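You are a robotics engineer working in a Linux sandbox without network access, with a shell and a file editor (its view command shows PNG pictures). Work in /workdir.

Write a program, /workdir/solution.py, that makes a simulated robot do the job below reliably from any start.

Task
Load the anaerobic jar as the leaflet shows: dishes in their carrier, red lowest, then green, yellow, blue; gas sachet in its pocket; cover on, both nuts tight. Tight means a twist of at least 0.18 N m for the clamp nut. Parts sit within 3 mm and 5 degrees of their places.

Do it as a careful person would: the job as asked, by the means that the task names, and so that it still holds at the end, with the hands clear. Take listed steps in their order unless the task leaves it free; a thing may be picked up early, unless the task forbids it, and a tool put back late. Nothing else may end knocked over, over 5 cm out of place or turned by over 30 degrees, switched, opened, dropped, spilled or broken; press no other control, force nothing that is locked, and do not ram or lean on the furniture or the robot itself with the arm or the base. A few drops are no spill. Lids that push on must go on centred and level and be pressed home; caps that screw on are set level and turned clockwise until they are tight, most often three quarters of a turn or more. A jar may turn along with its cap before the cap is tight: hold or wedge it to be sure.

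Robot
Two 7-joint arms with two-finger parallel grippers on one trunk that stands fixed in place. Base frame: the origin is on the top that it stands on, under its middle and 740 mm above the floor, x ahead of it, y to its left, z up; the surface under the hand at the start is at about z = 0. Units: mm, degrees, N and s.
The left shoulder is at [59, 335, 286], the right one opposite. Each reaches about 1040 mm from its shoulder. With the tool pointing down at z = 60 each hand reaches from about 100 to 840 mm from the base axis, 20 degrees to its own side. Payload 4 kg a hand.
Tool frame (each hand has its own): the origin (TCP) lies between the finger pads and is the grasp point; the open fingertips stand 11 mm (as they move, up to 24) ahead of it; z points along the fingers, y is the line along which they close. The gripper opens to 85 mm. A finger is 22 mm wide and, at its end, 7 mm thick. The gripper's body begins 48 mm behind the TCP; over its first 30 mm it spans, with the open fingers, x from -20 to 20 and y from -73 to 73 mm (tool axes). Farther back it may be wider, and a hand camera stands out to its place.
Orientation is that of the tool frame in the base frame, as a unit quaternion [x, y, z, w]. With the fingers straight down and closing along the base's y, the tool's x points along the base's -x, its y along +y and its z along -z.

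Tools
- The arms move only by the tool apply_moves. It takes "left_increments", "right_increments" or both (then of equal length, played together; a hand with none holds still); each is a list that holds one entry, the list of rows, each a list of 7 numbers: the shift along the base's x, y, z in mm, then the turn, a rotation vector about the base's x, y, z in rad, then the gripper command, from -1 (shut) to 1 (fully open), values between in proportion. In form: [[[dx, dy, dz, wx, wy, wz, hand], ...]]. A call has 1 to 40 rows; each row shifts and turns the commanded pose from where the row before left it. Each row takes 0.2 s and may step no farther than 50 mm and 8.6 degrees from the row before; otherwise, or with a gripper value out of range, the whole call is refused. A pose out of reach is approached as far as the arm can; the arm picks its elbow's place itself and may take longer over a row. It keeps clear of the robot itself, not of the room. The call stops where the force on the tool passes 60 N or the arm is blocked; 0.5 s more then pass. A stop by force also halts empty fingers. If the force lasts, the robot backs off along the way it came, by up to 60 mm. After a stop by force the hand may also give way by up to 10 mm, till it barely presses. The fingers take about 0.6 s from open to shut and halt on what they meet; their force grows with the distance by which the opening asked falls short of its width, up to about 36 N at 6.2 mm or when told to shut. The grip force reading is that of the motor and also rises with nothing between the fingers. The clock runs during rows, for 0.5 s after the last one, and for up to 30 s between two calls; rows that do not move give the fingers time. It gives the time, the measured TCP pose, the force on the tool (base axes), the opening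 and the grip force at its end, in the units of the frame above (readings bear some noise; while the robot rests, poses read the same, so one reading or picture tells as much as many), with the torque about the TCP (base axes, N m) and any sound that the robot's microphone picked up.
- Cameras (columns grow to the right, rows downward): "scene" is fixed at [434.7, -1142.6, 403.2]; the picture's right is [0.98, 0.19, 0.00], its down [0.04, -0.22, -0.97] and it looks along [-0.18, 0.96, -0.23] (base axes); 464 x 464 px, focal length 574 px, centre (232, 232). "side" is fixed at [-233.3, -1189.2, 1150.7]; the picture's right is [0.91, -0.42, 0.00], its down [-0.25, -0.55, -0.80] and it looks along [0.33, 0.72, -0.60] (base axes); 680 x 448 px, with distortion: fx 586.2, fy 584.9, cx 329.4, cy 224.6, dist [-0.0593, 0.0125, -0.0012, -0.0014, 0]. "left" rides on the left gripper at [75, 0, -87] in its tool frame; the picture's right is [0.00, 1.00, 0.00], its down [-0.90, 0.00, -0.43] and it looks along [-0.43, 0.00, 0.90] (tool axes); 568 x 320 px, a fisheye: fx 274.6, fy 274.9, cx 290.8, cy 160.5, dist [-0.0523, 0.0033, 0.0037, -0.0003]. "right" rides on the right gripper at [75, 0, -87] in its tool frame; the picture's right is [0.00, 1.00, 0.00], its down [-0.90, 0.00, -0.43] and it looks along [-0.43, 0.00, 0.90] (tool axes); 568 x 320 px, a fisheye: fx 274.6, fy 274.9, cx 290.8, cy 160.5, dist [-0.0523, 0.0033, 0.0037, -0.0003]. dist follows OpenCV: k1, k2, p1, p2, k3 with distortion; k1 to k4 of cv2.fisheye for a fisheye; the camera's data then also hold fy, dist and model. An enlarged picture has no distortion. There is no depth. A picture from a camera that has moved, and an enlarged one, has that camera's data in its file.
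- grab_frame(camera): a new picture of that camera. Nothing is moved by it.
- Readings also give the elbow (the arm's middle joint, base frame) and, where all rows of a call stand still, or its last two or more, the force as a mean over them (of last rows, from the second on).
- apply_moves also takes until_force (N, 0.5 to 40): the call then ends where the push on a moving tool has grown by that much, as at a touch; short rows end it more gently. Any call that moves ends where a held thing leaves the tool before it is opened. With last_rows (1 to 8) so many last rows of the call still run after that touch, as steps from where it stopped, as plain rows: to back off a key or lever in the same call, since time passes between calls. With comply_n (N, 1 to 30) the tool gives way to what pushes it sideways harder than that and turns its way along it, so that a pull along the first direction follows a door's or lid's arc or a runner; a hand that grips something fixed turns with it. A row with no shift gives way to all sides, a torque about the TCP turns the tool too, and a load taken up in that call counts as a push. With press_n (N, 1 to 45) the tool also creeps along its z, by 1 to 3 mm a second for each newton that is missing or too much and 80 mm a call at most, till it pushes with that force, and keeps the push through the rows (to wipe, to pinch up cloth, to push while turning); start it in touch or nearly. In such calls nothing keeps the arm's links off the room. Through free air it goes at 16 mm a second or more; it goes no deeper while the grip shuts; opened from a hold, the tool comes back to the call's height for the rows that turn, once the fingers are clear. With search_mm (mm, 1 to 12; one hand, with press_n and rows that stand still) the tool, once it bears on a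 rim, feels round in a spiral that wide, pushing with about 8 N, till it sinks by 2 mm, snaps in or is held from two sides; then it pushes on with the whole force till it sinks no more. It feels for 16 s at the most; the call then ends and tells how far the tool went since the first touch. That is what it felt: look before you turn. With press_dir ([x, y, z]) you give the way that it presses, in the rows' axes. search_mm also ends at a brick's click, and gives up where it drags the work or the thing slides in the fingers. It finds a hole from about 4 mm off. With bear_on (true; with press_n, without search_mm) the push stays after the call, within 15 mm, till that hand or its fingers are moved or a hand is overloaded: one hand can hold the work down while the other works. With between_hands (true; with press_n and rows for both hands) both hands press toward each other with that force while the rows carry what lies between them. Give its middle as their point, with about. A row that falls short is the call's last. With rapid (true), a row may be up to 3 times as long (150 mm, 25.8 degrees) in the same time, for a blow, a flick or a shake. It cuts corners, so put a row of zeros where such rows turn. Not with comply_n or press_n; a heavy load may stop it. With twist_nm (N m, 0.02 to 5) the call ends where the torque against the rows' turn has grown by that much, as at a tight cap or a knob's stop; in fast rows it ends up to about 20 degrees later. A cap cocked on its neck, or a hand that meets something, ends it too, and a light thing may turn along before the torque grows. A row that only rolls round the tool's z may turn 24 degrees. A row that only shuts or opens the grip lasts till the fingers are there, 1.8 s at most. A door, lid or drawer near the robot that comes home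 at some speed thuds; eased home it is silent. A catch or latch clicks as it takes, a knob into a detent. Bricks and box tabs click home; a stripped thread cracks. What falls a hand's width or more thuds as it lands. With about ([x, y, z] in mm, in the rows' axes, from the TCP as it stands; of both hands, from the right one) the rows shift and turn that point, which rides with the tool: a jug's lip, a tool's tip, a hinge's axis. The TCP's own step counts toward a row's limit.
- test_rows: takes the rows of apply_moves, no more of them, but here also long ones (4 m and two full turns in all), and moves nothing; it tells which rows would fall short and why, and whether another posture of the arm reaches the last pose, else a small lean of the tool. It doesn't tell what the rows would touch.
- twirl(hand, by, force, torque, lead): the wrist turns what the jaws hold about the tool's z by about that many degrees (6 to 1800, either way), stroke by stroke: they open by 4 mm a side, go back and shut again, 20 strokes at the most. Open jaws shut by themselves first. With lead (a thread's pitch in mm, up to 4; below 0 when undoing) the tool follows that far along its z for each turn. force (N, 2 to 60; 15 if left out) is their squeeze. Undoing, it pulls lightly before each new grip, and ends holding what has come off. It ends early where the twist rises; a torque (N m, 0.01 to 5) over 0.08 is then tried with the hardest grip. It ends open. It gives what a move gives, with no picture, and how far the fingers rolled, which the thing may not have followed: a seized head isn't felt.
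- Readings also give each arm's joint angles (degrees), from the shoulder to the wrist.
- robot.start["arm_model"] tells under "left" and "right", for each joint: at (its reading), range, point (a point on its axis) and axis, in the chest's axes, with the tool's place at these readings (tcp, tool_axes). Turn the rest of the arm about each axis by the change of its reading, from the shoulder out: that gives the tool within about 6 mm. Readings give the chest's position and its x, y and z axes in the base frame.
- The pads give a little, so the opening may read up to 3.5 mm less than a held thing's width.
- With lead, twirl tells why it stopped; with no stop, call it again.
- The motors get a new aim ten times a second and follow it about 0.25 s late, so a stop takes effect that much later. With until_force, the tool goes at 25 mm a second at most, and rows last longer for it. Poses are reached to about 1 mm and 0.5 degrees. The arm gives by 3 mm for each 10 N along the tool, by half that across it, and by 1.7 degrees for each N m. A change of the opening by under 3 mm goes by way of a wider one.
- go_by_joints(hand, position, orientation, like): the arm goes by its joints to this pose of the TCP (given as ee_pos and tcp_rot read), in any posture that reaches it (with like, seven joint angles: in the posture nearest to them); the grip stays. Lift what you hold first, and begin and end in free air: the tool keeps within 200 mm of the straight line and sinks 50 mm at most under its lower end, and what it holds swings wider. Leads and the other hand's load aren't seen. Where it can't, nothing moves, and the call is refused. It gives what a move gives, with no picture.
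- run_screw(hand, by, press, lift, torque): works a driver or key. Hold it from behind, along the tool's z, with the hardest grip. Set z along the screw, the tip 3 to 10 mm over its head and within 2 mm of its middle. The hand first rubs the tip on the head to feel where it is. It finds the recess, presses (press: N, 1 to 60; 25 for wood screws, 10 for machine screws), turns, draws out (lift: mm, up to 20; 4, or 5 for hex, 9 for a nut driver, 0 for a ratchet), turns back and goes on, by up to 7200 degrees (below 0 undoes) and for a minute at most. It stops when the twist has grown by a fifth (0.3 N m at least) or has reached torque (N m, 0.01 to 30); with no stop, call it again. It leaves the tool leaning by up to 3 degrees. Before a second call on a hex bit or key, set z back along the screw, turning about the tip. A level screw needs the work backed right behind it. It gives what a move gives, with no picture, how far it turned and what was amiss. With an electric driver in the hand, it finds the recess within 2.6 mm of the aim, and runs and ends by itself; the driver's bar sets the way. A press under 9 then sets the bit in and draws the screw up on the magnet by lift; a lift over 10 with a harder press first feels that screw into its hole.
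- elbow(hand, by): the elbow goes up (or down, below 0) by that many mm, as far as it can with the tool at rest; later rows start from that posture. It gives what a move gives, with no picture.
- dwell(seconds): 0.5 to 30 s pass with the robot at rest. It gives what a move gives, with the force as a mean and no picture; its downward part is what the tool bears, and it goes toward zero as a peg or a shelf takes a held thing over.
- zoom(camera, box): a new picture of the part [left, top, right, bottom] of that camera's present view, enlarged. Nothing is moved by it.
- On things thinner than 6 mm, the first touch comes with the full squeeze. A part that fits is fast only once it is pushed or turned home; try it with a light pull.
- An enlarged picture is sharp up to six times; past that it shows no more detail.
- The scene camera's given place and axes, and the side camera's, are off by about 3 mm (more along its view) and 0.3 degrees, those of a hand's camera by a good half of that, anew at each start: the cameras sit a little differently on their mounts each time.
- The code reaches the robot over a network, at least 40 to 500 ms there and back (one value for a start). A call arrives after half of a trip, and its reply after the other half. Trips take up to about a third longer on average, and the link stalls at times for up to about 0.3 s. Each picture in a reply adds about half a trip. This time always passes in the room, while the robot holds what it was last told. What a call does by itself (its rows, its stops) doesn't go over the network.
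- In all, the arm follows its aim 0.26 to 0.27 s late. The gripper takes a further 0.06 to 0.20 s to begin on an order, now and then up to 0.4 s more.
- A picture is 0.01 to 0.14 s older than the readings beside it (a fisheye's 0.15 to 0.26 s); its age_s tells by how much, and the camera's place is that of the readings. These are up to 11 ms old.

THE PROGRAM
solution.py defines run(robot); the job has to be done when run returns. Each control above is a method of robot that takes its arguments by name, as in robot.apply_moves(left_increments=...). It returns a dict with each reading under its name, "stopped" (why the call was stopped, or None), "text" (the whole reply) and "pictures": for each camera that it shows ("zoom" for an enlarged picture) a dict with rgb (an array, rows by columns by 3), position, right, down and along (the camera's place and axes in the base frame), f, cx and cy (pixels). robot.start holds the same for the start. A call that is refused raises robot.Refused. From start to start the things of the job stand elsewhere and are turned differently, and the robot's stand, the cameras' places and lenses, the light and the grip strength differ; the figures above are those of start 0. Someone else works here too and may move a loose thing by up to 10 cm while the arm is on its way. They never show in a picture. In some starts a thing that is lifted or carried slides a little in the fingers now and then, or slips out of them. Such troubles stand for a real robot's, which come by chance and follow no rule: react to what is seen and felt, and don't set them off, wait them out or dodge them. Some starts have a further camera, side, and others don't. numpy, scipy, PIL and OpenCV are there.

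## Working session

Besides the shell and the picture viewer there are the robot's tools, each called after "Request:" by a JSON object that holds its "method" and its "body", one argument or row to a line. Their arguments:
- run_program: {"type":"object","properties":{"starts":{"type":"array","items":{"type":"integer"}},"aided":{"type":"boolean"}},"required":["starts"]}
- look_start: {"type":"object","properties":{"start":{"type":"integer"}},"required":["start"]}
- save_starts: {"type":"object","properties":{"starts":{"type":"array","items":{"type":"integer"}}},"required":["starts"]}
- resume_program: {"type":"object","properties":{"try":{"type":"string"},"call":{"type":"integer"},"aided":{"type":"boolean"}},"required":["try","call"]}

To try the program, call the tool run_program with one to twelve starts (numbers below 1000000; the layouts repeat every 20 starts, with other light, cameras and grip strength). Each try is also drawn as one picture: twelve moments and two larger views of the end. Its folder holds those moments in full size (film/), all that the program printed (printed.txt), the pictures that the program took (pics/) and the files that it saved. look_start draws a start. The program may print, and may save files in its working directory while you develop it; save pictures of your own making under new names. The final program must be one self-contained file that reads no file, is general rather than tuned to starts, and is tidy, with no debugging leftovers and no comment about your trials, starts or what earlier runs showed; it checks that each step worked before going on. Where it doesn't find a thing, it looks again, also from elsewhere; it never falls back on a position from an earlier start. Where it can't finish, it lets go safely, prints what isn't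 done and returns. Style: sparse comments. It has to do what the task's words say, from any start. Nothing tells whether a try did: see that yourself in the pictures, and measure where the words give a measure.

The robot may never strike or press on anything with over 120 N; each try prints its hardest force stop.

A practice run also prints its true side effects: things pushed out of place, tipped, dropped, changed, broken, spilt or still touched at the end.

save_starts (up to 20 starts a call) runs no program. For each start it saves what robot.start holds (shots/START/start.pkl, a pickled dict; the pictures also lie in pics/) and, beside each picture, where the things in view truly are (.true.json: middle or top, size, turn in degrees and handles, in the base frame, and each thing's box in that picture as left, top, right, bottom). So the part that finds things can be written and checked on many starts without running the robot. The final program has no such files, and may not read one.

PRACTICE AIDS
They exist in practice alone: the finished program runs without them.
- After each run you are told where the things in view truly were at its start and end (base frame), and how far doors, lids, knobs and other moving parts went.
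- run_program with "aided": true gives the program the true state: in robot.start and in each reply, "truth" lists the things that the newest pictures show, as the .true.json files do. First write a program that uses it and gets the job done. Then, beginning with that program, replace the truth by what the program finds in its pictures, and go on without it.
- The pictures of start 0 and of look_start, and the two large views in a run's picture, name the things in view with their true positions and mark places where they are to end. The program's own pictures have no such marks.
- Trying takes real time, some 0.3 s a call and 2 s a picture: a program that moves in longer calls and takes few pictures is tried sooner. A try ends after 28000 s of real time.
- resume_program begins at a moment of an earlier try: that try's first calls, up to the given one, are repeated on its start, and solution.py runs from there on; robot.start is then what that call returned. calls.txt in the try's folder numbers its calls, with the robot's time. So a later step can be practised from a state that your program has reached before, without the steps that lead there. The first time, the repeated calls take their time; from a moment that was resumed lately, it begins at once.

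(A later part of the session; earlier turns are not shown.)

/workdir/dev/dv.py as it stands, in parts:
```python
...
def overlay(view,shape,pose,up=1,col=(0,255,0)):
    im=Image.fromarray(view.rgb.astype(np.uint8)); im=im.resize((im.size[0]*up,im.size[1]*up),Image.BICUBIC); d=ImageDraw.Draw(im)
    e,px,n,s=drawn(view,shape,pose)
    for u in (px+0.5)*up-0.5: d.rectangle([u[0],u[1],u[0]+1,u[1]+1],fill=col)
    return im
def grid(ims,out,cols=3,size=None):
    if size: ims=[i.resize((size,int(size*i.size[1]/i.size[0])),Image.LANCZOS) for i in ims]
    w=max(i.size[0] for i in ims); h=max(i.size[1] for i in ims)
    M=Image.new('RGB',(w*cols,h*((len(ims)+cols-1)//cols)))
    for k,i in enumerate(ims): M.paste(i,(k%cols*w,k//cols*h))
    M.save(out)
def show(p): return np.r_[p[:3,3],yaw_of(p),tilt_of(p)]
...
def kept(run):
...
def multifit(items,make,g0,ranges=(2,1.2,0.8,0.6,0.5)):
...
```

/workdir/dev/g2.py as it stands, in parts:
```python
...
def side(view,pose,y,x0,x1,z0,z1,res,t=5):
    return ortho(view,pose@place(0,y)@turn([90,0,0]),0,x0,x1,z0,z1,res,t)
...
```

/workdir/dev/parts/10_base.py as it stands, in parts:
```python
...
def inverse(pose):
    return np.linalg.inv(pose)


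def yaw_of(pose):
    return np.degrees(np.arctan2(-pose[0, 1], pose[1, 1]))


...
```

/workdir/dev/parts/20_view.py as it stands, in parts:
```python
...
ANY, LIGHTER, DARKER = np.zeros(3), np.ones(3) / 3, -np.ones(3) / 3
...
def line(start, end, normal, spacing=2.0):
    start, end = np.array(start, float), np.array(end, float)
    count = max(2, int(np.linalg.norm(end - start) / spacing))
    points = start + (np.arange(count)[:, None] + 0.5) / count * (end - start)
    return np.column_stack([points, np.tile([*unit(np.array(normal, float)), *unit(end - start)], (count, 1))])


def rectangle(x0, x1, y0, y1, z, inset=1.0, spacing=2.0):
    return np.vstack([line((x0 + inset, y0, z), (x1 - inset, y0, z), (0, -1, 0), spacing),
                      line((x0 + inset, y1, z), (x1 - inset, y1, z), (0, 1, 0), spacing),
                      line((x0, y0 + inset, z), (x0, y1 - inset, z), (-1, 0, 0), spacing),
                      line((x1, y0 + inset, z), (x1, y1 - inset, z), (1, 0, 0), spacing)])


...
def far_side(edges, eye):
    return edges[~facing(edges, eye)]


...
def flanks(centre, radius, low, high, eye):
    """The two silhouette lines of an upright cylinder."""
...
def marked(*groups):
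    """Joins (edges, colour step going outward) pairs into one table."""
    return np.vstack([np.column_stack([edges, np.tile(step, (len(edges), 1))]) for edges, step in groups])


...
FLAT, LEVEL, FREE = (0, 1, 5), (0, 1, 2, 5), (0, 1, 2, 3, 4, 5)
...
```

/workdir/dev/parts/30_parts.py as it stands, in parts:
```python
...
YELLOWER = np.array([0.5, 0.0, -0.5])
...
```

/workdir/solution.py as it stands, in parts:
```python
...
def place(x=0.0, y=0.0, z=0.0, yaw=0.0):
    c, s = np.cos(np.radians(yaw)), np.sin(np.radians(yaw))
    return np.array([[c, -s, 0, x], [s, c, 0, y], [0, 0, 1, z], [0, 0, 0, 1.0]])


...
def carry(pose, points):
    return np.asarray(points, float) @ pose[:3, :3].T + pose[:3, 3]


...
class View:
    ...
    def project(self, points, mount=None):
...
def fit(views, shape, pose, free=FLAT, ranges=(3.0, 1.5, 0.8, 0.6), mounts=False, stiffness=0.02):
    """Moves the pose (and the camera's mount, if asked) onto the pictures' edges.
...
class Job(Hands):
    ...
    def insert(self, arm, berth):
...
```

```bash
cd /workdir/runs/014_start15; grep -vE " at \[|guesses|STOP apply_moves stopped in row [0-9]* \((left|right) hand\): the force" log.txt | sed -n '70,400p' | awk '/plan sachet/{f=1} f||/seated|left [a-z]|in hand|SOUND/' | cut -c1-150 | head -90; tail -3 calls.txt
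```

```text
[174 258s] in hand green dish pic 41 moved [-0.25, 0.69, 0.02] [0.01, -0.06, -7.93] share 0.95
[185 273s] left green dish -0.23
[189 278s] seated green dish [0.7, -0.89, 0.35, -1.02, 0.0]
[204 305s] in hand yellow dish pic 45 moved [-0.77, 0.72, -0.65] [0.01, 0.05, 9.95] share 0.99
[211 317s] left yellow dish 0.05
[215 321s] seated yellow dish [0.5, 0.4, -0.2, 0.07, 0.0]
[228 346s] in hand blue dish pic 48 moved [0.49, 0.4, -0.22] [-0.05, -0.25, 0.2] share 0.96
[253 384s] in hand blue dish pic 51 moved [0.05, -0.67, -0.7] [-0.03, -0.08, 7.22] share 0.96
[264 398s] left blue dish -0.5
[268 403s] seated blue dish [0.35, -0.38, 0.33, 0.55, 0.0]
[282 423s] in hand carrier pic 55 moved [-0.05, -0.12, 0.04] [0.11, -0.04, 0.01] share 0.95
[288 435s] left carrier 0.06
[292 440s] seated carrier [-0.33, 1.02, 0.66, -0.04, 0.0]
[292 440s] plan sachet 0.84 ('left', 0)
[295 445s] match sachet pic 57 [168.21, -190.58, 4.32, -57.84, 0.0] share 0.72 [0.72, 0.72, 0.65, 0.63] was [170.66, -189.07, 5.0, -58.88, 0.0]
[295 445s]     truth [168.0, -191.0, 53.0] -58.0 0 [5.0, 100.0]
[299 452s] closed 40.1 [0.6, -0.6, 0.4] 22.5 [162.9, -194.3, 109.3, -147.84, 0.23]
[303 460s] match jar pic 58 [380.4, 24.92, 0.0, 111.69, 0.0] share 0.86 [0.86, 0.86, 0.24, 0.21] was [380.35, 25.23, 0.0, 111.85, 0.0]
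[303 460s]     truth [381.0, 25.0, 69.0] 112.0 0 [0.0, 138.0]
[306 462s]     truth [345.0, 12.0, 198.0] 111.0 0 [150.0, 245.0]
[306 462s] in hand sachet pic 59 moved [-1.76, -0.35, 2.33] [0.05, -0.1, 0.02] share 0.99
[308 468s]   lower 61 off [-0.17, 0.04, 61.19] [-0.04, -0.22, 0.28] [0.0, -0.2, -0.2] 40.1
[310 470s]   lower 55.5 off [0.03, -0.26, 55.79] [0.05, -0.09, 0.26] [-0.1, -1.1, -0.4] 40.1
[311 471s]   lower 47 off [-1.17, 0.24, 46.99] [0.07, -0.2, 0.15] [-0.8, 0.0, -0.5] 40.1
[312 474s]   lower 3 off [0.83, 0.24, 2.29] [0.03, 0.02, 0.15] [0.2, 0.3, 0.3] 40.1
[313 476s]   lower -3 off [0.13, -0.26, -2.71] [0.03, 0.02, -0.32] [0.4, -0.2, -0.7] 40.1
[313 476s] left sachet None
Trying again: the sachet did not come to its seat.
[317 485s] match jar pic 60 [380.31, 25.14, 0.0, 111.67, 0.0] share 0.88 [0.88, 0.88, 0.22, 0.22] was [380.4, 24.92, 0.0, 111.69, 0.0]
[317 485s]     truth [380.0, 25.0, 69.0] 112.0 0 [0.0, 138.0]
[320 488s]     truth [343.0, 11.0, 201.0] 112.0 0 [153.0, 249.0]
[320 488s] in hand sachet pic 61 moved [0.33, 0.14, 0.14] [0.04, -0.14, 0.05] share 0.99
[322 493s]   lower 61 off [0.96, 0.22, 60.95] [0.1, -0.29, -0.16] [-0.4, -0.8, -0.3] 40.1
[327 498s]   lower 55.5 off [0.66, 0.02, 55.55] [0.1, -0.29, -0.16] [0.0, -0.4, 0.0] 40.1
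[328 500s]   lower 47 off [0.16, 0.32, 46.85] [-0.21, 0.12, 0.31] [-0.4, -0.1, 1.0] 40.1
[329 502s]   lower 3 off [-0.04, 1.32, 2.95] [0.1, -0.29, -0.16] [-1.0, 0.2, -0.3] 40.1
[330 504s]   lower -3 off [0.86, 0.02, -3.05] [-0.1, 0.14, -0.16] [-0.7, -0.2, -0.4] 40.1
[330 504s] left sachet None
Trying again: the sachet did not come to its seat.
[334 514s] match jar pic 62 [380.25, 24.82, 0.0, 111.7, 0.0] share 0.88 [0.88, 0.88, 0.23, 0.24] was [380.31, 25.14, 0.0, 111.67, 0.0]
[334 514s]     truth [380.0, 25.0, 69.0] 112.0 0 [0.0, 138.0]
[337 517s]     truth [343.0, 10.0, 201.0] 112.0 0 [153.0, 248.0]
[337 517s] in hand sachet pic 63 moved [0.01, 0.11, -0.17] [0.0, 0.04, 0.18] share 0.99
[339 522s]   lower 61 off [-0.13, 0.15, 59.73] [-0.01, -0.23, 0.17] [1.1, 0.1, -1.0] 40.1
[344 526s]   lower 55.5 off [0.07, 0.25, 55.43] [-0.21, 0.2, 0.06] [-0.1, 1.1, -0.4] 40.1
[345 528s]   lower 47 off [-0.33, -0.05, 47.03] [-0.01, -0.23, 0.06] [-0.6, -0.9, -0.2] 40.1
[346 531s]   lower 3 off [-0.23, -0.25, 1.63] [0.26, 0.17, -0.3] [1.8, 1.0, 0.1] 40.1
[347 533s]   lower -3 off [-0.13, -0.05, -2.07] [-0.17, -0.03, 0.17] [-0.7, 0.1, -0.3] 40.1
[347 533s] left sachet None
Trying again: the sachet did not come to its seat.
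[351 542s] match jar pic 64 [380.16, 24.84, 0.0, 111.69, 0.0] share 0.86 [0.86, 0.86, 0.21, 0.24] was [380.25, 24.82, 0.0, 111.7, 0.0]
[351 542s]     truth [380.0, 25.0, 69.0] 112.0 0 [0.0, 138.0]
[354 545s]     truth [343.0, 11.0, 200.0] 112.0 0 [153.0, 248.0]
[354 545s] in hand sachet pic 65 moved [-0.31, -0.18, -0.08] [0.03, -0.17, -0.03] share 0.99
[356 550s]   lower 61 off [-1.29, -0.02, 59.7] [-0.0, -0.29, 0.35] [-0.4, 0.3, -0.9] 40.1
[357 551s]   lower 55.5 off [0.11, -0.22, 55.7] [-0.07, 0.05, 0.02] [0.0, -0.8, -1.0] 40.1
[358 553s]   lower 47 off [1.01, -0.02, 46.8] [-0.05, -0.06, 0.02] [0.5, 0.0, 0.0] 40.1
[359 556s]   lower 3 off [0.81, -1.32, 2.8] [-0.16, -0.08, 0.02] [0.1, -1.0, -0.3] 40.1
[360 558s]   lower -3 off [-0.09, 0.88, -2.9] [-0.18, 0.03, 0.02] [1.7, 0.7, -0.4] 40.1
[360 558s] left sachet None
Trying again: the sachet did not come to its seat.
[364 567s] match jar pic 66 [380.13, 24.99, 0.0, 111.7, 0.0] share 0.87 [0.87, 0.87, 0.26, 0.21] was [380.16, 24.84, 0.0, 111.69, 0.0]
[364 567s]     truth [380.0, 25.0, 69.0] 112.0 0 [0.0, 138.0]
[367 569s]     truth [343.0, 10.0, 202.0] 112.0 0 [154.0, 249.0]
[367 569s] in hand sachet pic 67 moved [0.19, -0.03, -0.46] [0.0, -0.14, -0.14] share 0.99
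[369 574s]   lower 61 off [0.29, -0.36, 60.97] [-0.1, 0.07, 0.33] [-0.3, 0.0, -0.1] 40.1
[371 576s]   lower 55.5 off [-0.41, 0.04, 55.47] [0.02, 0.09, 0.22] [0.8, -0.4, -0.6] 40.1
[372 578s]   lower 47 off [-0.01, 0.34, 47.87] [-0.1, 0.07, 0.22] [-0.6, 0.0, -0.8] 40.1
[373 581s]   lower 3 off [1.29, 0.14, 3.27] [-0.08, -0.04, -0.36] [0.0, -0.7, -0.3] 40.1
[374 584s]   lower -3 off [0.09, 0.44, -2.63] [-0.03, -0.26, 0.22] [1.0, 0.4, 0.8] 40.1
[374 584s] left sachet -2.63
[378 588s] match jar pic 68 [380.56, 24.6, 0.0, 111.59, 0.0] share 0.66 [0.66, 0.66, 0.23, 0.24] was [380.13, 24.99, 0.0, 111.7, 0.0]
[378 588s]     truth [380.0, 25.0, 69.0] 112.0 0 [0.0, 138.0]
[378 588s] match sachet pic 68 [344.83, 11.42, -0.95, 111.74, 0.0] share 0.87 [0.87, 0.84, 0.78, 0.78] was [344.3, 10.25, 8.0, 111.59, 0.0]
[378 588s]     truth [342.0, 11.0, 56.0] 112.0 0 [8.0, 103.0]
[378 588s] seated sachet [0.89, -0.92, -8.95, 0.15, 0.0]
Trying again: the sachet does not sit right.
[378 588s] plan sachet -1.0 None
[378 588s] plan sachet -1.0 None
[378 588s] plan sachet -1.0 None
Trying again: no grip takes the sachet to its place.
[378 588s] plan sachet -1.0 None
[378 588s] plan sachet -1.0 None
[378 588s] plan sachet -1.0 None
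Trying again: no grip takes the sachet to its place.
[378 588s] plan sachet -1.0 None
[378 588s] plan sachet -1.0 None
[378 588s] plan sachet -1.0 None
Trying again: no grip takes the sachet to its place.
[378 588s] plan sachet -1.0 None
378 588.1 s zoom
379 591.1 s test_rows
380 594.5 s apply_moves
```

View /workdir/runs/014_start15/film.png

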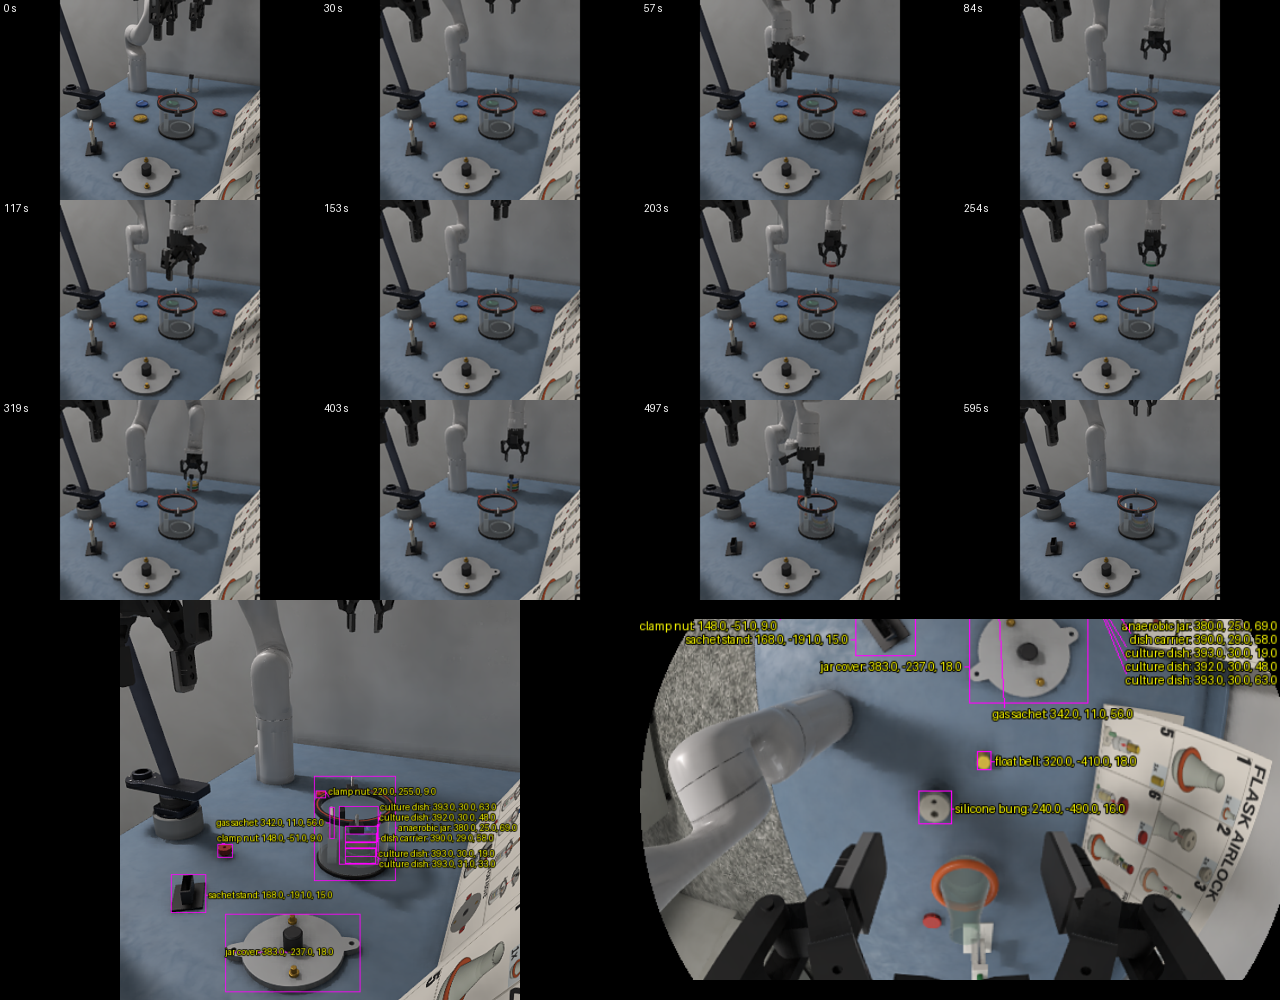

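```bash
cd /workdir/runs/014_start15; ls -l --time-style=full-iso solution.py log.txt film.png pics/00[0-9]_left.png | awk '{print $7,$9}'; cd ../../dev; cat > /tmp/a.py <<'E'
import sys; sys.path.insert(0,'/workdir/dev')
from dv import *
ks=[k for k in kept(14) if k['name']=='sachet']
ims=[]
for k in [ks[0],ks[1],ks[2],ks[-1]]:
    low=4 if k['held'] else 30 if k['holder']=='sachet stand' else 60
    p=k['prior'] if k['held'] else k['pose']
    if k['holder']=='jar': p=fit([k['view']],functools.partial(sachet_edges,lowest=60),place(342.3,10.8,8,111.7))[0]
    im=overlay(k['view'],functools.partial(sachet_edges,lowest=low),p,2); c=k['view'].project(carry(p,[0,0,60]))*2
    h=520 if k['held'] else 330 if k['holder']!='jar' else 200
    ims.append(im.crop((c[0]-h*.7,c[1]-h,c[0]+h*.7,c[1]+h)).resize((420,600),Image.LANCZOS)); print(show(p))
grid(ims,'../pics/m.png',4)
E
python3 /tmp/a.py
```

```text
00:00:00.000000000 film.png
20:27:14.279987219 log.txt
00:00:00.000000000 pics/000_left.png
00:00:00.000000000 pics/008_left.png
20:11:43.238469245 solution.py
[ 170.66 -189.07    5.    -58.88    0.  ]
[ 168.21 -190.58    4.32  -57.84    0.  ]
[344.93  11.45 149.59 111.43   0.28]
[340.93  10.53   8.   111.77   0.  ]
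```

View /workdir/pics/m.png

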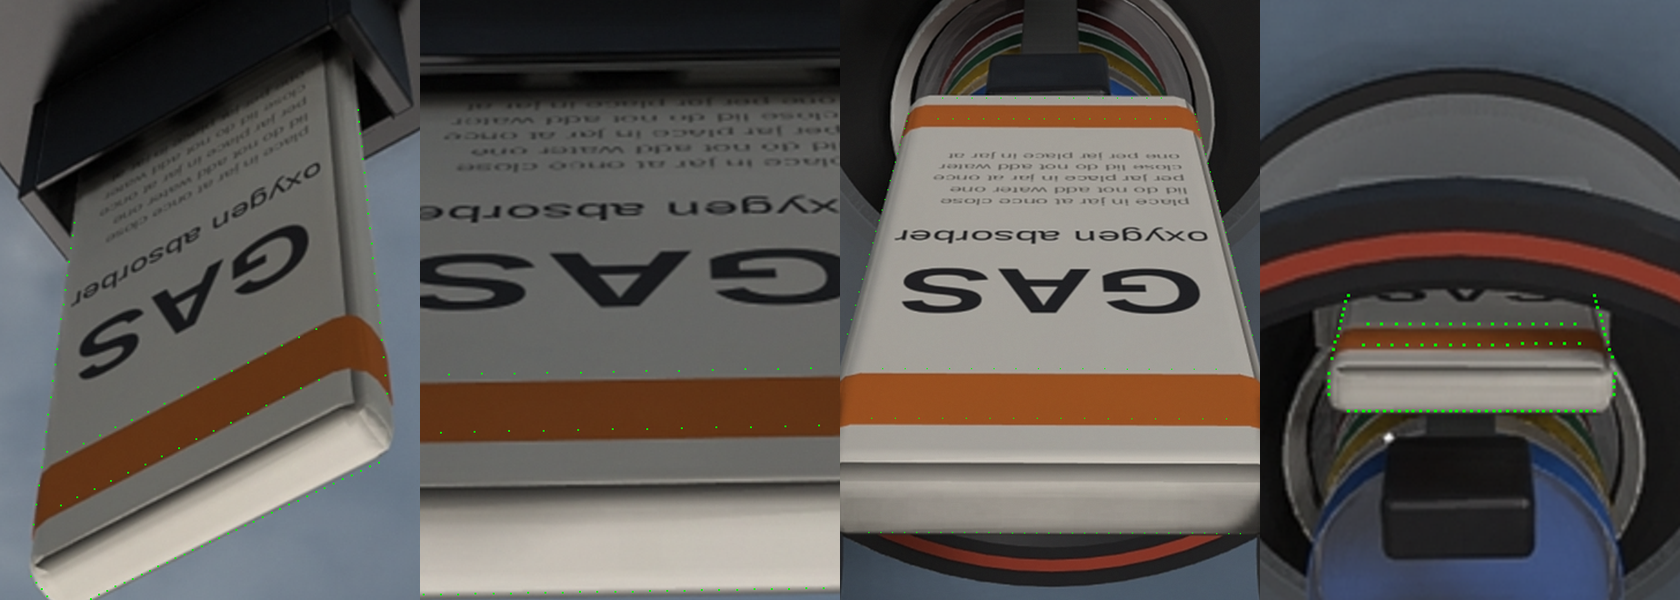

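```bash
cd /workdir/dev; cat > /tmp/a.py <<'E'
import sys; sys.path.insert(0,'/workdir/dev')
from dv import *
def mk(g,lowest):
    def edges(eye):
        face = g['fy'] * np.sign(eye[1])
        bands = [line((-16, face, z), (16, face, z), (0, 0, way)) for z, way in ((g['b1'], 1), (g['b2'], -1), (g['b3'], 1), (g['b4'], -1))
                 if (z > lowest or lowest<5) and abs(eye[1]) > 15]
        sides = [flanks(np.array(corner), 2.0, lowest, 90, eye) for corner in itertools.product((g['cx'], -g['cx']), (g['cy'], -g['cy']))]
        sides = [side[(side[:, 3:5] * corner >= 0).all(1)] for side, corner in zip(sides, itertools.product((1, -1), (1, -1)))]
        return marked((far_side(rectangle(-g['tx'], g['tx'], -g['ty'], g['ty'], g['tz'], 2, 1), eye), ANY), (np.vstack(sides), ANY),
                      *[(band, -YELLOWER) for band in bands])
    return edges
items=[]
for run in (10,14):
    off=None
    for k in kept(run):
        if k['name']!='sachet': continue
        if k['held']:
            off=inverse(k['tool'])@k['prior'] if off is None else off
            items.append(dict(views=[k['view']],pose=k['tool']@off,free=FLAT,tag=4,k=k))
        elif k['holder']=='sachet stand':
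            if run==14 and k['index']==10: k['view'].mount[:]=[1.43, 2.39, 1.93, 0.25, 0.21, 0.07]
            p=fit([k['view']],functools.partial(sachet_edges,lowest=30),place(*k['pose'][:2,3],5,yaw_of(k['pose'])),ranges=(5,3,1.5,.8))[0]
            items.append(dict(views=[k['view']],pose=p,free=FLAT,tag=30,k=k))
        elif run==14: items.append(dict(views=[k['view']],pose=place(341.5,10.6,8,111.7),free=FLAT,tag=60,k=k))
for it in items: it['p0']=it['pose']
g=multifit(items,mk,dict(fy=4.2,b1=90.,b2=81.5,b3=13.,b4=4.5,cx=18.,cy=2.2,tx=19.5,ty=3.5,tz=94.5),ranges=(3,2,1.2,0.8,0.6,0.5))
for it in items:
    p,s=fit(it['views'],mk(g,it['tag']),it['pose'],FREE if it['tag']==4 else LEVEL,stiffness=.2)
    print(it['k']['run'][:3],it['k']['index'],it['tag'],show(it['pose']),(inverse(it['p0'])@it['pose'])[:3,3],'free:',(inverse(it['pose'])@p)[:3,3],round(s,2))
E
python3 /tmp/a.py
```

```text
mad 0.036 share 0.99 {'fy': 3.29, 'b1': 88.67, 'b2': 79.97, 'b3': 15.22, 'b4': 6.56, 'cx': 17.87, 'cy': 1.04, 'tx': 19.48, 'ty': 3.56, 'tz': 94.66}
010 34 30 [ 168.56 -338.26    5.    -95.04    0.  ] [ 0.01 -0.68  0.  ] free: [ 0.01 -0.16 -0.23] 0.99
010 35 30 [ 168.11 -338.36    5.    -95.32    0.  ] [ 0.01 -0.66  0.  ] free: [-0.   -0.08 -0.06] 0.98
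010 37 4 [ 352.55  -59.41  152.93 -172.03    0.43] [ 0.4  -1.08  0.  ] free: [0.14 0.03 0.14] 1.0
014 10 30 [ 169.03 -191.31    5.    -57.69    0.  ] [-0.43 -0.64  0.  ] free: [-0.17 -0.26 -0.37] 0.99
014 57 30 [ 168.   -190.73    5.    -57.86    0.  ] [ 0.11 -0.29  0.  ] free: [-0.01 -0.12 -0.25] 1.0
014 59 4 [345.56  11.74 149.59 111.38   0.28] [ 0.04 -0.69 -0.  ] free: [-0.12  0.32 -0.1 ] 1.0
014 61 4 [343.11  11.14 152.72 111.82   0.02] [ 0.12 -0.3   0.  ] free: [-0.03 -0.02 -0.31] 1.0
014 63 4 [342.7    9.82 152.47 111.8    0.44] [ 0.24 -0.37 -0.  ] free: [-0.03  0.14 -0.11] 0.99
014 65 4 [342.84  10.67 152.23 112.12   0.09] [ 0.02 -0.83  0.  ] free: [-0.08 -0.05 -0.05] 1.0
014 67 4 [342.47   9.91 153.46 111.93   0.44] [ 0.   -0.99 -0.  ] free: [-0.03  0.07  0.45] 0.99
014 68 60 [341.48  10.68   8.   111.68   0.  ] [ 0.08 -0.02  0.  ] free: [-0.13 -0.84 -1.82] 0.93
```

```bash
cd /workdir/dev; ls; wc -l parts/*.py; cat parts/10_base.py parts/20_view.py
```

```text
base0.py
build_dev.sh
collect.py
collect2.py
devrun.py
dv.py
ed.py
f1.py
g1.py
g2.py
g3.py
g4.py
g5.py
geo.py
m0.pkl
mktruth.py
mock.py
mont.py
nut_test.py
nut_test2.py
p1.py
parts
s1.py
t1.py
tab.py
truth.json
   83 parts/10_base.py
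  250 parts/20_view.py
  162 parts/30_parts.py
  165 parts/40_arm.py
   82 parts/45_survey.py
  167 parts/50_plan.py
  226 parts/60_hands.py
  421 parts/70_job.py
 1556 total
"""Loads the anaerobic jar: dishes into the carrier, carrier and sachet into the jar, cover, nuts.

Units are mm, degrees and N. Poses are 4 x 4 matrices; a part's origin is the middle of its foot.
"""
import functools
import itertools

import cv2
import numpy as np
from scipy import ndimage
from scipy.spatial import cKDTree
from scipy.spatial.transform import Rotation


class Trouble(Exception):
    """A step did not work and may be tried again."""


def place(x=0.0, y=0.0, z=0.0, yaw=0.0):
    c, s = np.cos(np.radians(yaw)), np.sin(np.radians(yaw))
    return np.array([[c, -s, 0, x], [s, c, 0, y], [0, 0, 1, z], [0, 0, 0, 1.0]])


def turn(vector):
    pose = np.eye(4)
    pose[:3, :3] = Rotation.from_rotvec(vector, degrees=True).as_matrix()
    return pose


def tool(x, y, z, yaw, pitch=0.0):
    """Fingers down, camera looking along yaw; a positive pitch swings the fingers to the camera's side."""
    return place(x, y, z, yaw) @ turn([0, 180 + pitch, 0])


def raised(pose, by):
    return place(z=by) @ pose


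def at_height(pose, z):
    return raised(pose, z - pose[2, 3])


def carry(pose, points):
    return np.asarray(points, float) @ pose[:3, :3].T + pose[:3, 3]


def inverse(pose):
    return np.linalg.inv(pose)


def yaw_of(pose):
    return np.degrees(np.arctan2(-pose[0, 1], pose[1, 1]))


def tilt_of(pose):
    return np.degrees(np.arccos(np.clip(pose[2, 2], -1, 1)))


def wrap(angle, period=360.0):
    return (angle + period / 2) % period - period / 2


def turn_between(a, b):
    return Rotation.from_matrix(b[:3, :3] @ a[:3, :3].T).as_rotvec(degrees=True)


def apart(a, b):
    return float(np.linalg.norm(a[:2, 3] - b[:2, 3]))


def unit(v):
    return v / (np.linalg.norm(v, axis=-1, keepdims=True) + 1e-12)


def ramp(value, low, high):
    return np.clip((value - low) / (high - low), 0.0, 1.0)


def note(*words):  #dev
    link = getattr(note, "link", None)  #dev
    text = " ".join(str(np.round(np.r_[w[:3, 3], yaw_of(w), min(tilt_of(w), 180 - tilt_of(w))], 2).tolist()) if getattr(w, "shape", 0) == (4, 4)  #dev
                    else str(np.round(w, 2).tolist()) if isinstance(w, (np.ndarray, float)) else str(w) for w in words)  #dev
    print(f"[{getattr(link, 'count', 0)} {link.state['time']:.0f}s]" if link else "", text)  #dev
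# ---------------------------------------------------------------- pictures and edge fitting

CAMERA_AT = np.array([75.0, 0.0, -87.0])
ANY, LIGHTER, DARKER = np.zeros(3), np.ones(3) / 3, -np.ones(3) / 3
REDDER = np.array([0.7, -0.4, -0.3])


def tip_ahead(opening):
    """How far the fingertips stand ahead of the TCP."""
    return np.sqrt(57.5 ** 2 - (opening / 2 - 5.7) ** 2) - 33.0


def hand_boxes(opening):
    """The hand as boxes (low corner, high corner) in the tool frame, the fingers' six first."""
    half, tip = opening / 2, tip_ahead(opening)
    finger = [((-11, half, tip - 38), (11, half + 7, tip)),
              ((-11, half + 7, tip - 42), (11, half + 14, tip - 8)),
              ((-20, min(half, 15), -85), (20, half + 31, tip - 38))]
    mirrored = [((low[0], -high[1], low[2]), (high[0], -low[1], high[2])) for low, high in finger]
    return [*finger, *mirrored,
            ((-20, -70, -90), (20, 70, -62)), ((66, -17, -114), (102, 17, -78)), ((38, -10, -126), (70, 10, -100)),
            ((-54, -18, -118), (-22, 18, -79)), ((-38, -38, -140), (38, 38, -97)), ((30, -46, -163), (80, 46, -138)),
            ((-45, -45, -350), (45, 45, -140))]


def box_points(low, high, spacing):
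    axes = [np.linspace(a, b, int(np.ceil((b - a) / spacing)) + 1) for a, b in zip(low, high)]
    return np.stack(np.meshgrid(*axes, indexing="ij"), -1).reshape(-1, 3)


def shift(change):
    """The small motion (x, y, z, and a rotation vector) as a pose."""
    pose = turn(change[3:])
    pose[:3, 3] = change[:3]
    return pose


class View:
    """A picture from a hand's camera; mount is that camera's offset from its given place."""

    def __init__(self, picture, mount, tool_pose, opening):
        self.rgb = np.asarray(picture["rgb"], np.float32)
        self.mount, self.tool = mount, tool_pose
        self.given = place(*picture["position"])
        self.given[:3, :3] = np.column_stack([picture[k] for k in ("right", "down", "along")])
        self.focal = np.array([picture["f"], picture.get("fy", picture["f"])])
        self.centre = np.array([picture["cx"], picture["cy"]])
        self.fisheye = np.array(picture["dist"]) if picture.get("model") == "fisheye" else None
        self.clear = np.ones(self.rgb.shape[:2], np.uint8)
        if self.fisheye is not None:
            self.clear[:] = 0
            cv2.circle(self.clear, (self.rgb.shape[1] // 2, self.rgb.shape[0] // 2), self.rgb.shape[1] // 2 - 8, 1, -1)
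        for low, high in hand_boxes(opening)[:6]:
            self.hide(carry(tool_pose, box_points(np.subtract(low, 1.5), np.add(high, 1.5), 12)))

    @property
    def camera(self):
        return self.given @ shift(self.mount)

    def hide(self, points):
        pixels = np.clip(self.project(points), -5000, 5000).astype(np.int32)
        cv2.fillConvexPoly(self.clear, cv2.convexHull(pixels), 0)

    def project(self, points, mount=None):
        camera = self.camera if mount is None else self.given @ shift(mount)
        local = (points - camera[:3, 3]) @ camera[:3, :3]
        if self.fisheye is None:
            scale = 1 / np.maximum(local[..., 2], 1.0)
        else:
            off = np.hypot(local[..., 0], local[..., 1]) + 1e-9
            angle = np.arctan2(off, local[..., 2])
            scale = angle * np.polyval([*self.fisheye[::-1], 1], np.minimum(angle, 1.5) ** 2) / off
        return self.centre + self.focal * local[..., :2] * scale[..., None]

    def sample(self, pixels, image=None):
        image = self.rgb if image is None else image
        flat = pixels.reshape(-1, 2).astype(np.float32)
        padded = np.zeros((-(-len(flat) // 1024) * 1024, 2), np.float32)
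        padded[:len(flat)] = flat
        values = cv2.remap(image, padded.reshape(-1, 1024, 2), None, cv2.INTER_LINEAR)
        return values.reshape(len(padded), -1)[:len(flat)].reshape(pixels.shape[:-1] + image.shape[2:])

    def sees(self, pixels):
        return self.sample(pixels, self.clear) > 0


def arc(radius, z, centre=(0, 0), start=0.0, end=360.0, spacing=3.0):
    """Edge points as rows of position, outward normal and tangent."""
    count = max(4, int(radius * np.radians(end - start) / spacing))
    angle = np.radians(start + (np.arange(count) + 0.5) * (end - start) / count)
    c, s, zero = np.cos(angle), np.sin(angle), np.zeros(count)
    return np.column_stack([centre[0] + radius * c, centre[1] + radius * s, zero + z, c, s, zero, -s, c, zero])


def line(start, end, normal, spacing=2.0):
    start, end = np.array(start, float), np.array(end, float)
    count = max(2, int(np.linalg.norm(end - start) / spacing))
    points = start + (np.arange(count)[:, None] + 0.5) / count * (end - start)
    return np.column_stack([points, np.tile([*unit(np.array(normal, float)), *unit(end - start)], (count, 1))])


def rectangle(x0, x1, y0, y1, z, inset=1.0, spacing=2.0):
    return np.vstack([line((x0 + inset, y0, z), (x1 - inset, y0, z), (0, -1, 0), spacing),
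                      line((x0 + inset, y1, z), (x1 - inset, y1, z), (0, 1, 0), spacing),
                      line((x0, y0 + inset, z), (x0, y1 - inset, z), (-1, 0, 0), spacing),
                      line((x1, y0 + inset, z), (x1, y1 - inset, z), (1, 0, 0), spacing)])


def facing(edges, eye):
    return np.sum((eye - edges[:, :3]) * edges[:, 3:6], axis=1) > 0


def far_side(edges, eye):
    return edges[~facing(edges, eye)]


def near_side(edges, eye):
    return edges[facing(edges, eye)]


def outline(top, foot_z, eye):
    """The silhouette of an upright prism, given its top edge."""
    edges = top.copy()
    edges[facing(top, eye), 2] = foot_z
    return edges


def flanks(centre, radius, low, high, eye):
    """The two silhouette lines of an upright cylinder."""
    way = eye[:2] - centre
    half = np.arccos(min(1.0, radius / (np.linalg.norm(way) + 1e-9)))
    lines = []
    for angle in np.arctan2(way[1], way[0]) + np.array([half, -half]):
        normal = np.array([np.cos(angle), np.sin(angle)])
        foot = centre + radius * normal
        lines.append(line((*foot, low), (*foot, high), (*normal, 0), 3.0))
    return np.vstack(lines)


def half_turned(edges):
    return np.vstack([edges, edges * np.tile([-1, -1, 1], 3)])


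def marked(*groups):
    """Joins (edges, colour step going outward) pairs into one table."""
    return np.vstack([np.column_stack([edges, np.tile(step, (len(edges), 1))]) for edges, step in groups])


def drawn(view, shape, pose):
    """The shape's edges that the view can show: table, pixels, pixel normals and pixels per mm."""
    edges = shape(carry(inverse(pose), view.camera[:3, 3]))
    pixels, outer, ahead = (view.project(carry(pose, edges[:, :3] + step))
                            for step in (0, 0.2 * edges[:, 3:6], 0.2 * edges[:, 6:9]))
    normals = unit((ahead - pixels)[:, ::-1] * [1, -1])
    normals *= np.sign(np.sum(normals * (outer - pixels), axis=1))[:, None]
    scale = view.focal[0] / np.linalg.norm(carry(pose, edges[:, :3]) - view.camera[:3, 3], axis=1)
    keep = view.sees(pixels + 3 * normals) & view.sees(pixels - 3 * normals)
    return edges[keep], pixels[keep], normals[keep], scale[keep]


def contrast(inner, outer, expected):
    """The colour step across an edge against the local brightness, counted only the expected way."""
    step = (outer - inner) / ((inner + outer).mean(-1, keepdims=True) / 2 + 25)
    return np.where(expected.any(-1), np.sum(step * expected, -1), np.linalg.norm(step, axis=-1) / np.sqrt(3))


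def trace(view, shape, pose, within):
    """Looks across each edge, within so many mm, for where the picture has it."""
    edges, pixels, normals, scale = drawn(view, shape, pose)
    if len(edges) < 8:
        raise Trouble("too little of the part is in view")
    span = np.maximum(within * scale, 2.0)
    along = np.linspace(-1, 1, 41)
    probes = pixels[:, None] + (span[:, None] * along)[..., None] * normals[:, None]
    gap = np.maximum(1.0, span / 16)[:, None, None] * normals[:, None]
    image = cv2.GaussianBlur(view.rgb, (0, 0), 0.8)
    inner, outer = view.sample(probes - gap, image), view.sample(probes + gap, image)
    level = (inner + outer).mean((1, 2), keepdims=True) / 2 + 25
    step, expected = (outer - inner) / level, edges[:, None, 9:]
    response = np.where(expected.any(-1), np.sum(step * expected, -1), np.linalg.norm(step, axis=-1) / np.sqrt(3))
    peaks = response * (response >= ndimage.maximum_filter1d(response, 3, axis=1))
    best = 1 + np.argmax((np.sqrt(np.maximum(peaks, 0)) * (1 - 0.6 * along ** 2))[:, 1:-1], axis=1)
    before, here, after = (response[np.arange(len(best)), best + k] for k in (-1, 0, 1))
    fine = np.clip((before - after) / (2 * np.minimum(before - 2 * here + after, -1e-9)), -0.5, 0.5)
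    found = pixels + ((along[best] + fine / 20) * span)[:, None] * normals
    return edges[:, :3], found, normals / scale[:, None], ramp(here, 0.012, 0.06) * (here >= np.maximum(before, after))


FLAT, LEVEL, FREE = (0, 1, 5), (0, 1, 2, 5), (0, 1, 2, 3, 4, 5)


def fit(views, shape, pose, free=FLAT, ranges=(3.0, 1.5, 0.8, 0.6), mounts=False, stiffness=0.02):
    """Moves the pose (and the camera's mount, if asked) onto the pictures' edges.

    Returns the pose and the share of the shape's edges that were found in their place.
    """
    free = list(free)
    for within in ranges:
        traces = [trace(view, shape, pose, within) for view in views]

        def moved(values):
            change = np.zeros(6)
            change[free] = values[:len(free)]
            return pose @ shift(change)

        def misses(values):
            mount, trial = values[len(free):] if mounts else None, moved(values)
            return np.concatenate([np.sum((view.project(carry(trial, points), mount) - found) * normals, axis=1)
                                   for view, (points, found, normals, _) in zip(views, traces)])

        strength = np.concatenate([entry[3] for entry in traces])
        values = np.r_[np.zeros(len(free)), views[0].mount if mounts else []]
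        prior = np.r_[np.full(len(free), stiffness), [0.3, 0.3, 0.3, 3, 3, 3] if mounts else []]
        slopes = np.column_stack([(misses(values + 0.01 * step) - misses(values)) / 0.01 for step in np.eye(len(values))])
        for width in within * np.array([1.0, 0.5, 0.3, 0.25, 0.25]):
            miss = misses(values)
            weighted = slopes.T * (strength / (1 + (miss / width) ** 2) ** 2)
            values = values - np.linalg.solve(weighted @ slopes + np.diag(prior ** 2), weighted @ miss + prior ** 2 * values)
        share = float(np.mean(strength * (np.abs(misses(values)) < 0.45)))
        pose = moved(values)
        if mounts:
            views[0].mount[:] = values[len(free):]
    return pose, share


def search(view, shape, pose, radius, yaws=(0.0,), step=2.0):
    """The best few places for the shape within a radius of the pose, the best first."""
    offsets = box_points((-radius, -radius, 0), (radius, radius, 0), step)
    offsets = offsets[np.linalg.norm(offsets, axis=1) <= radius + 0.1]
    per_mm = view.focal[0] / np.linalg.norm(pose[:3, 3] - view.camera[:3, 3])
    image = cv2.GaussianBlur(view.rgb, (0, 0), max(0.7, 0.3 * step * per_mm))
    found = []
    for yaw in yaws:
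        trial = pose @ place(yaw=yaw)
        edges, _, normals, scale = drawn(view, shape, trial)
        if len(edges) < 8:
            continue
        some = slice(None, None, len(edges) // 160 + 1)
        edges, gap = edges[some], (normals * np.maximum(0.6 * step * scale, 1.0)[:, None])[some]
        pixels = view.project(carry(trial, edges[:, :3]) + offsets[:, None])
        response = contrast(view.sample(pixels - gap, image), view.sample(pixels + gap, image), edges[:, 9:])
        scores = np.mean(np.tanh(response / 0.12) * view.sees(pixels - gap) * view.sees(pixels + gap), axis=1)
        found += [(scores[k], place(*offsets[k]) @ trial) for k in np.argsort(-scores)[:12]]
    best = []
    for _, trial in sorted(found, key=lambda entry: -entry[0]):
        if all(apart(trial, other) > 1.6 * step or abs(wrap(yaw_of(trial) - yaw_of(other))) > 12 for other in best):
            best.append(trial)
    return best[:3]
```

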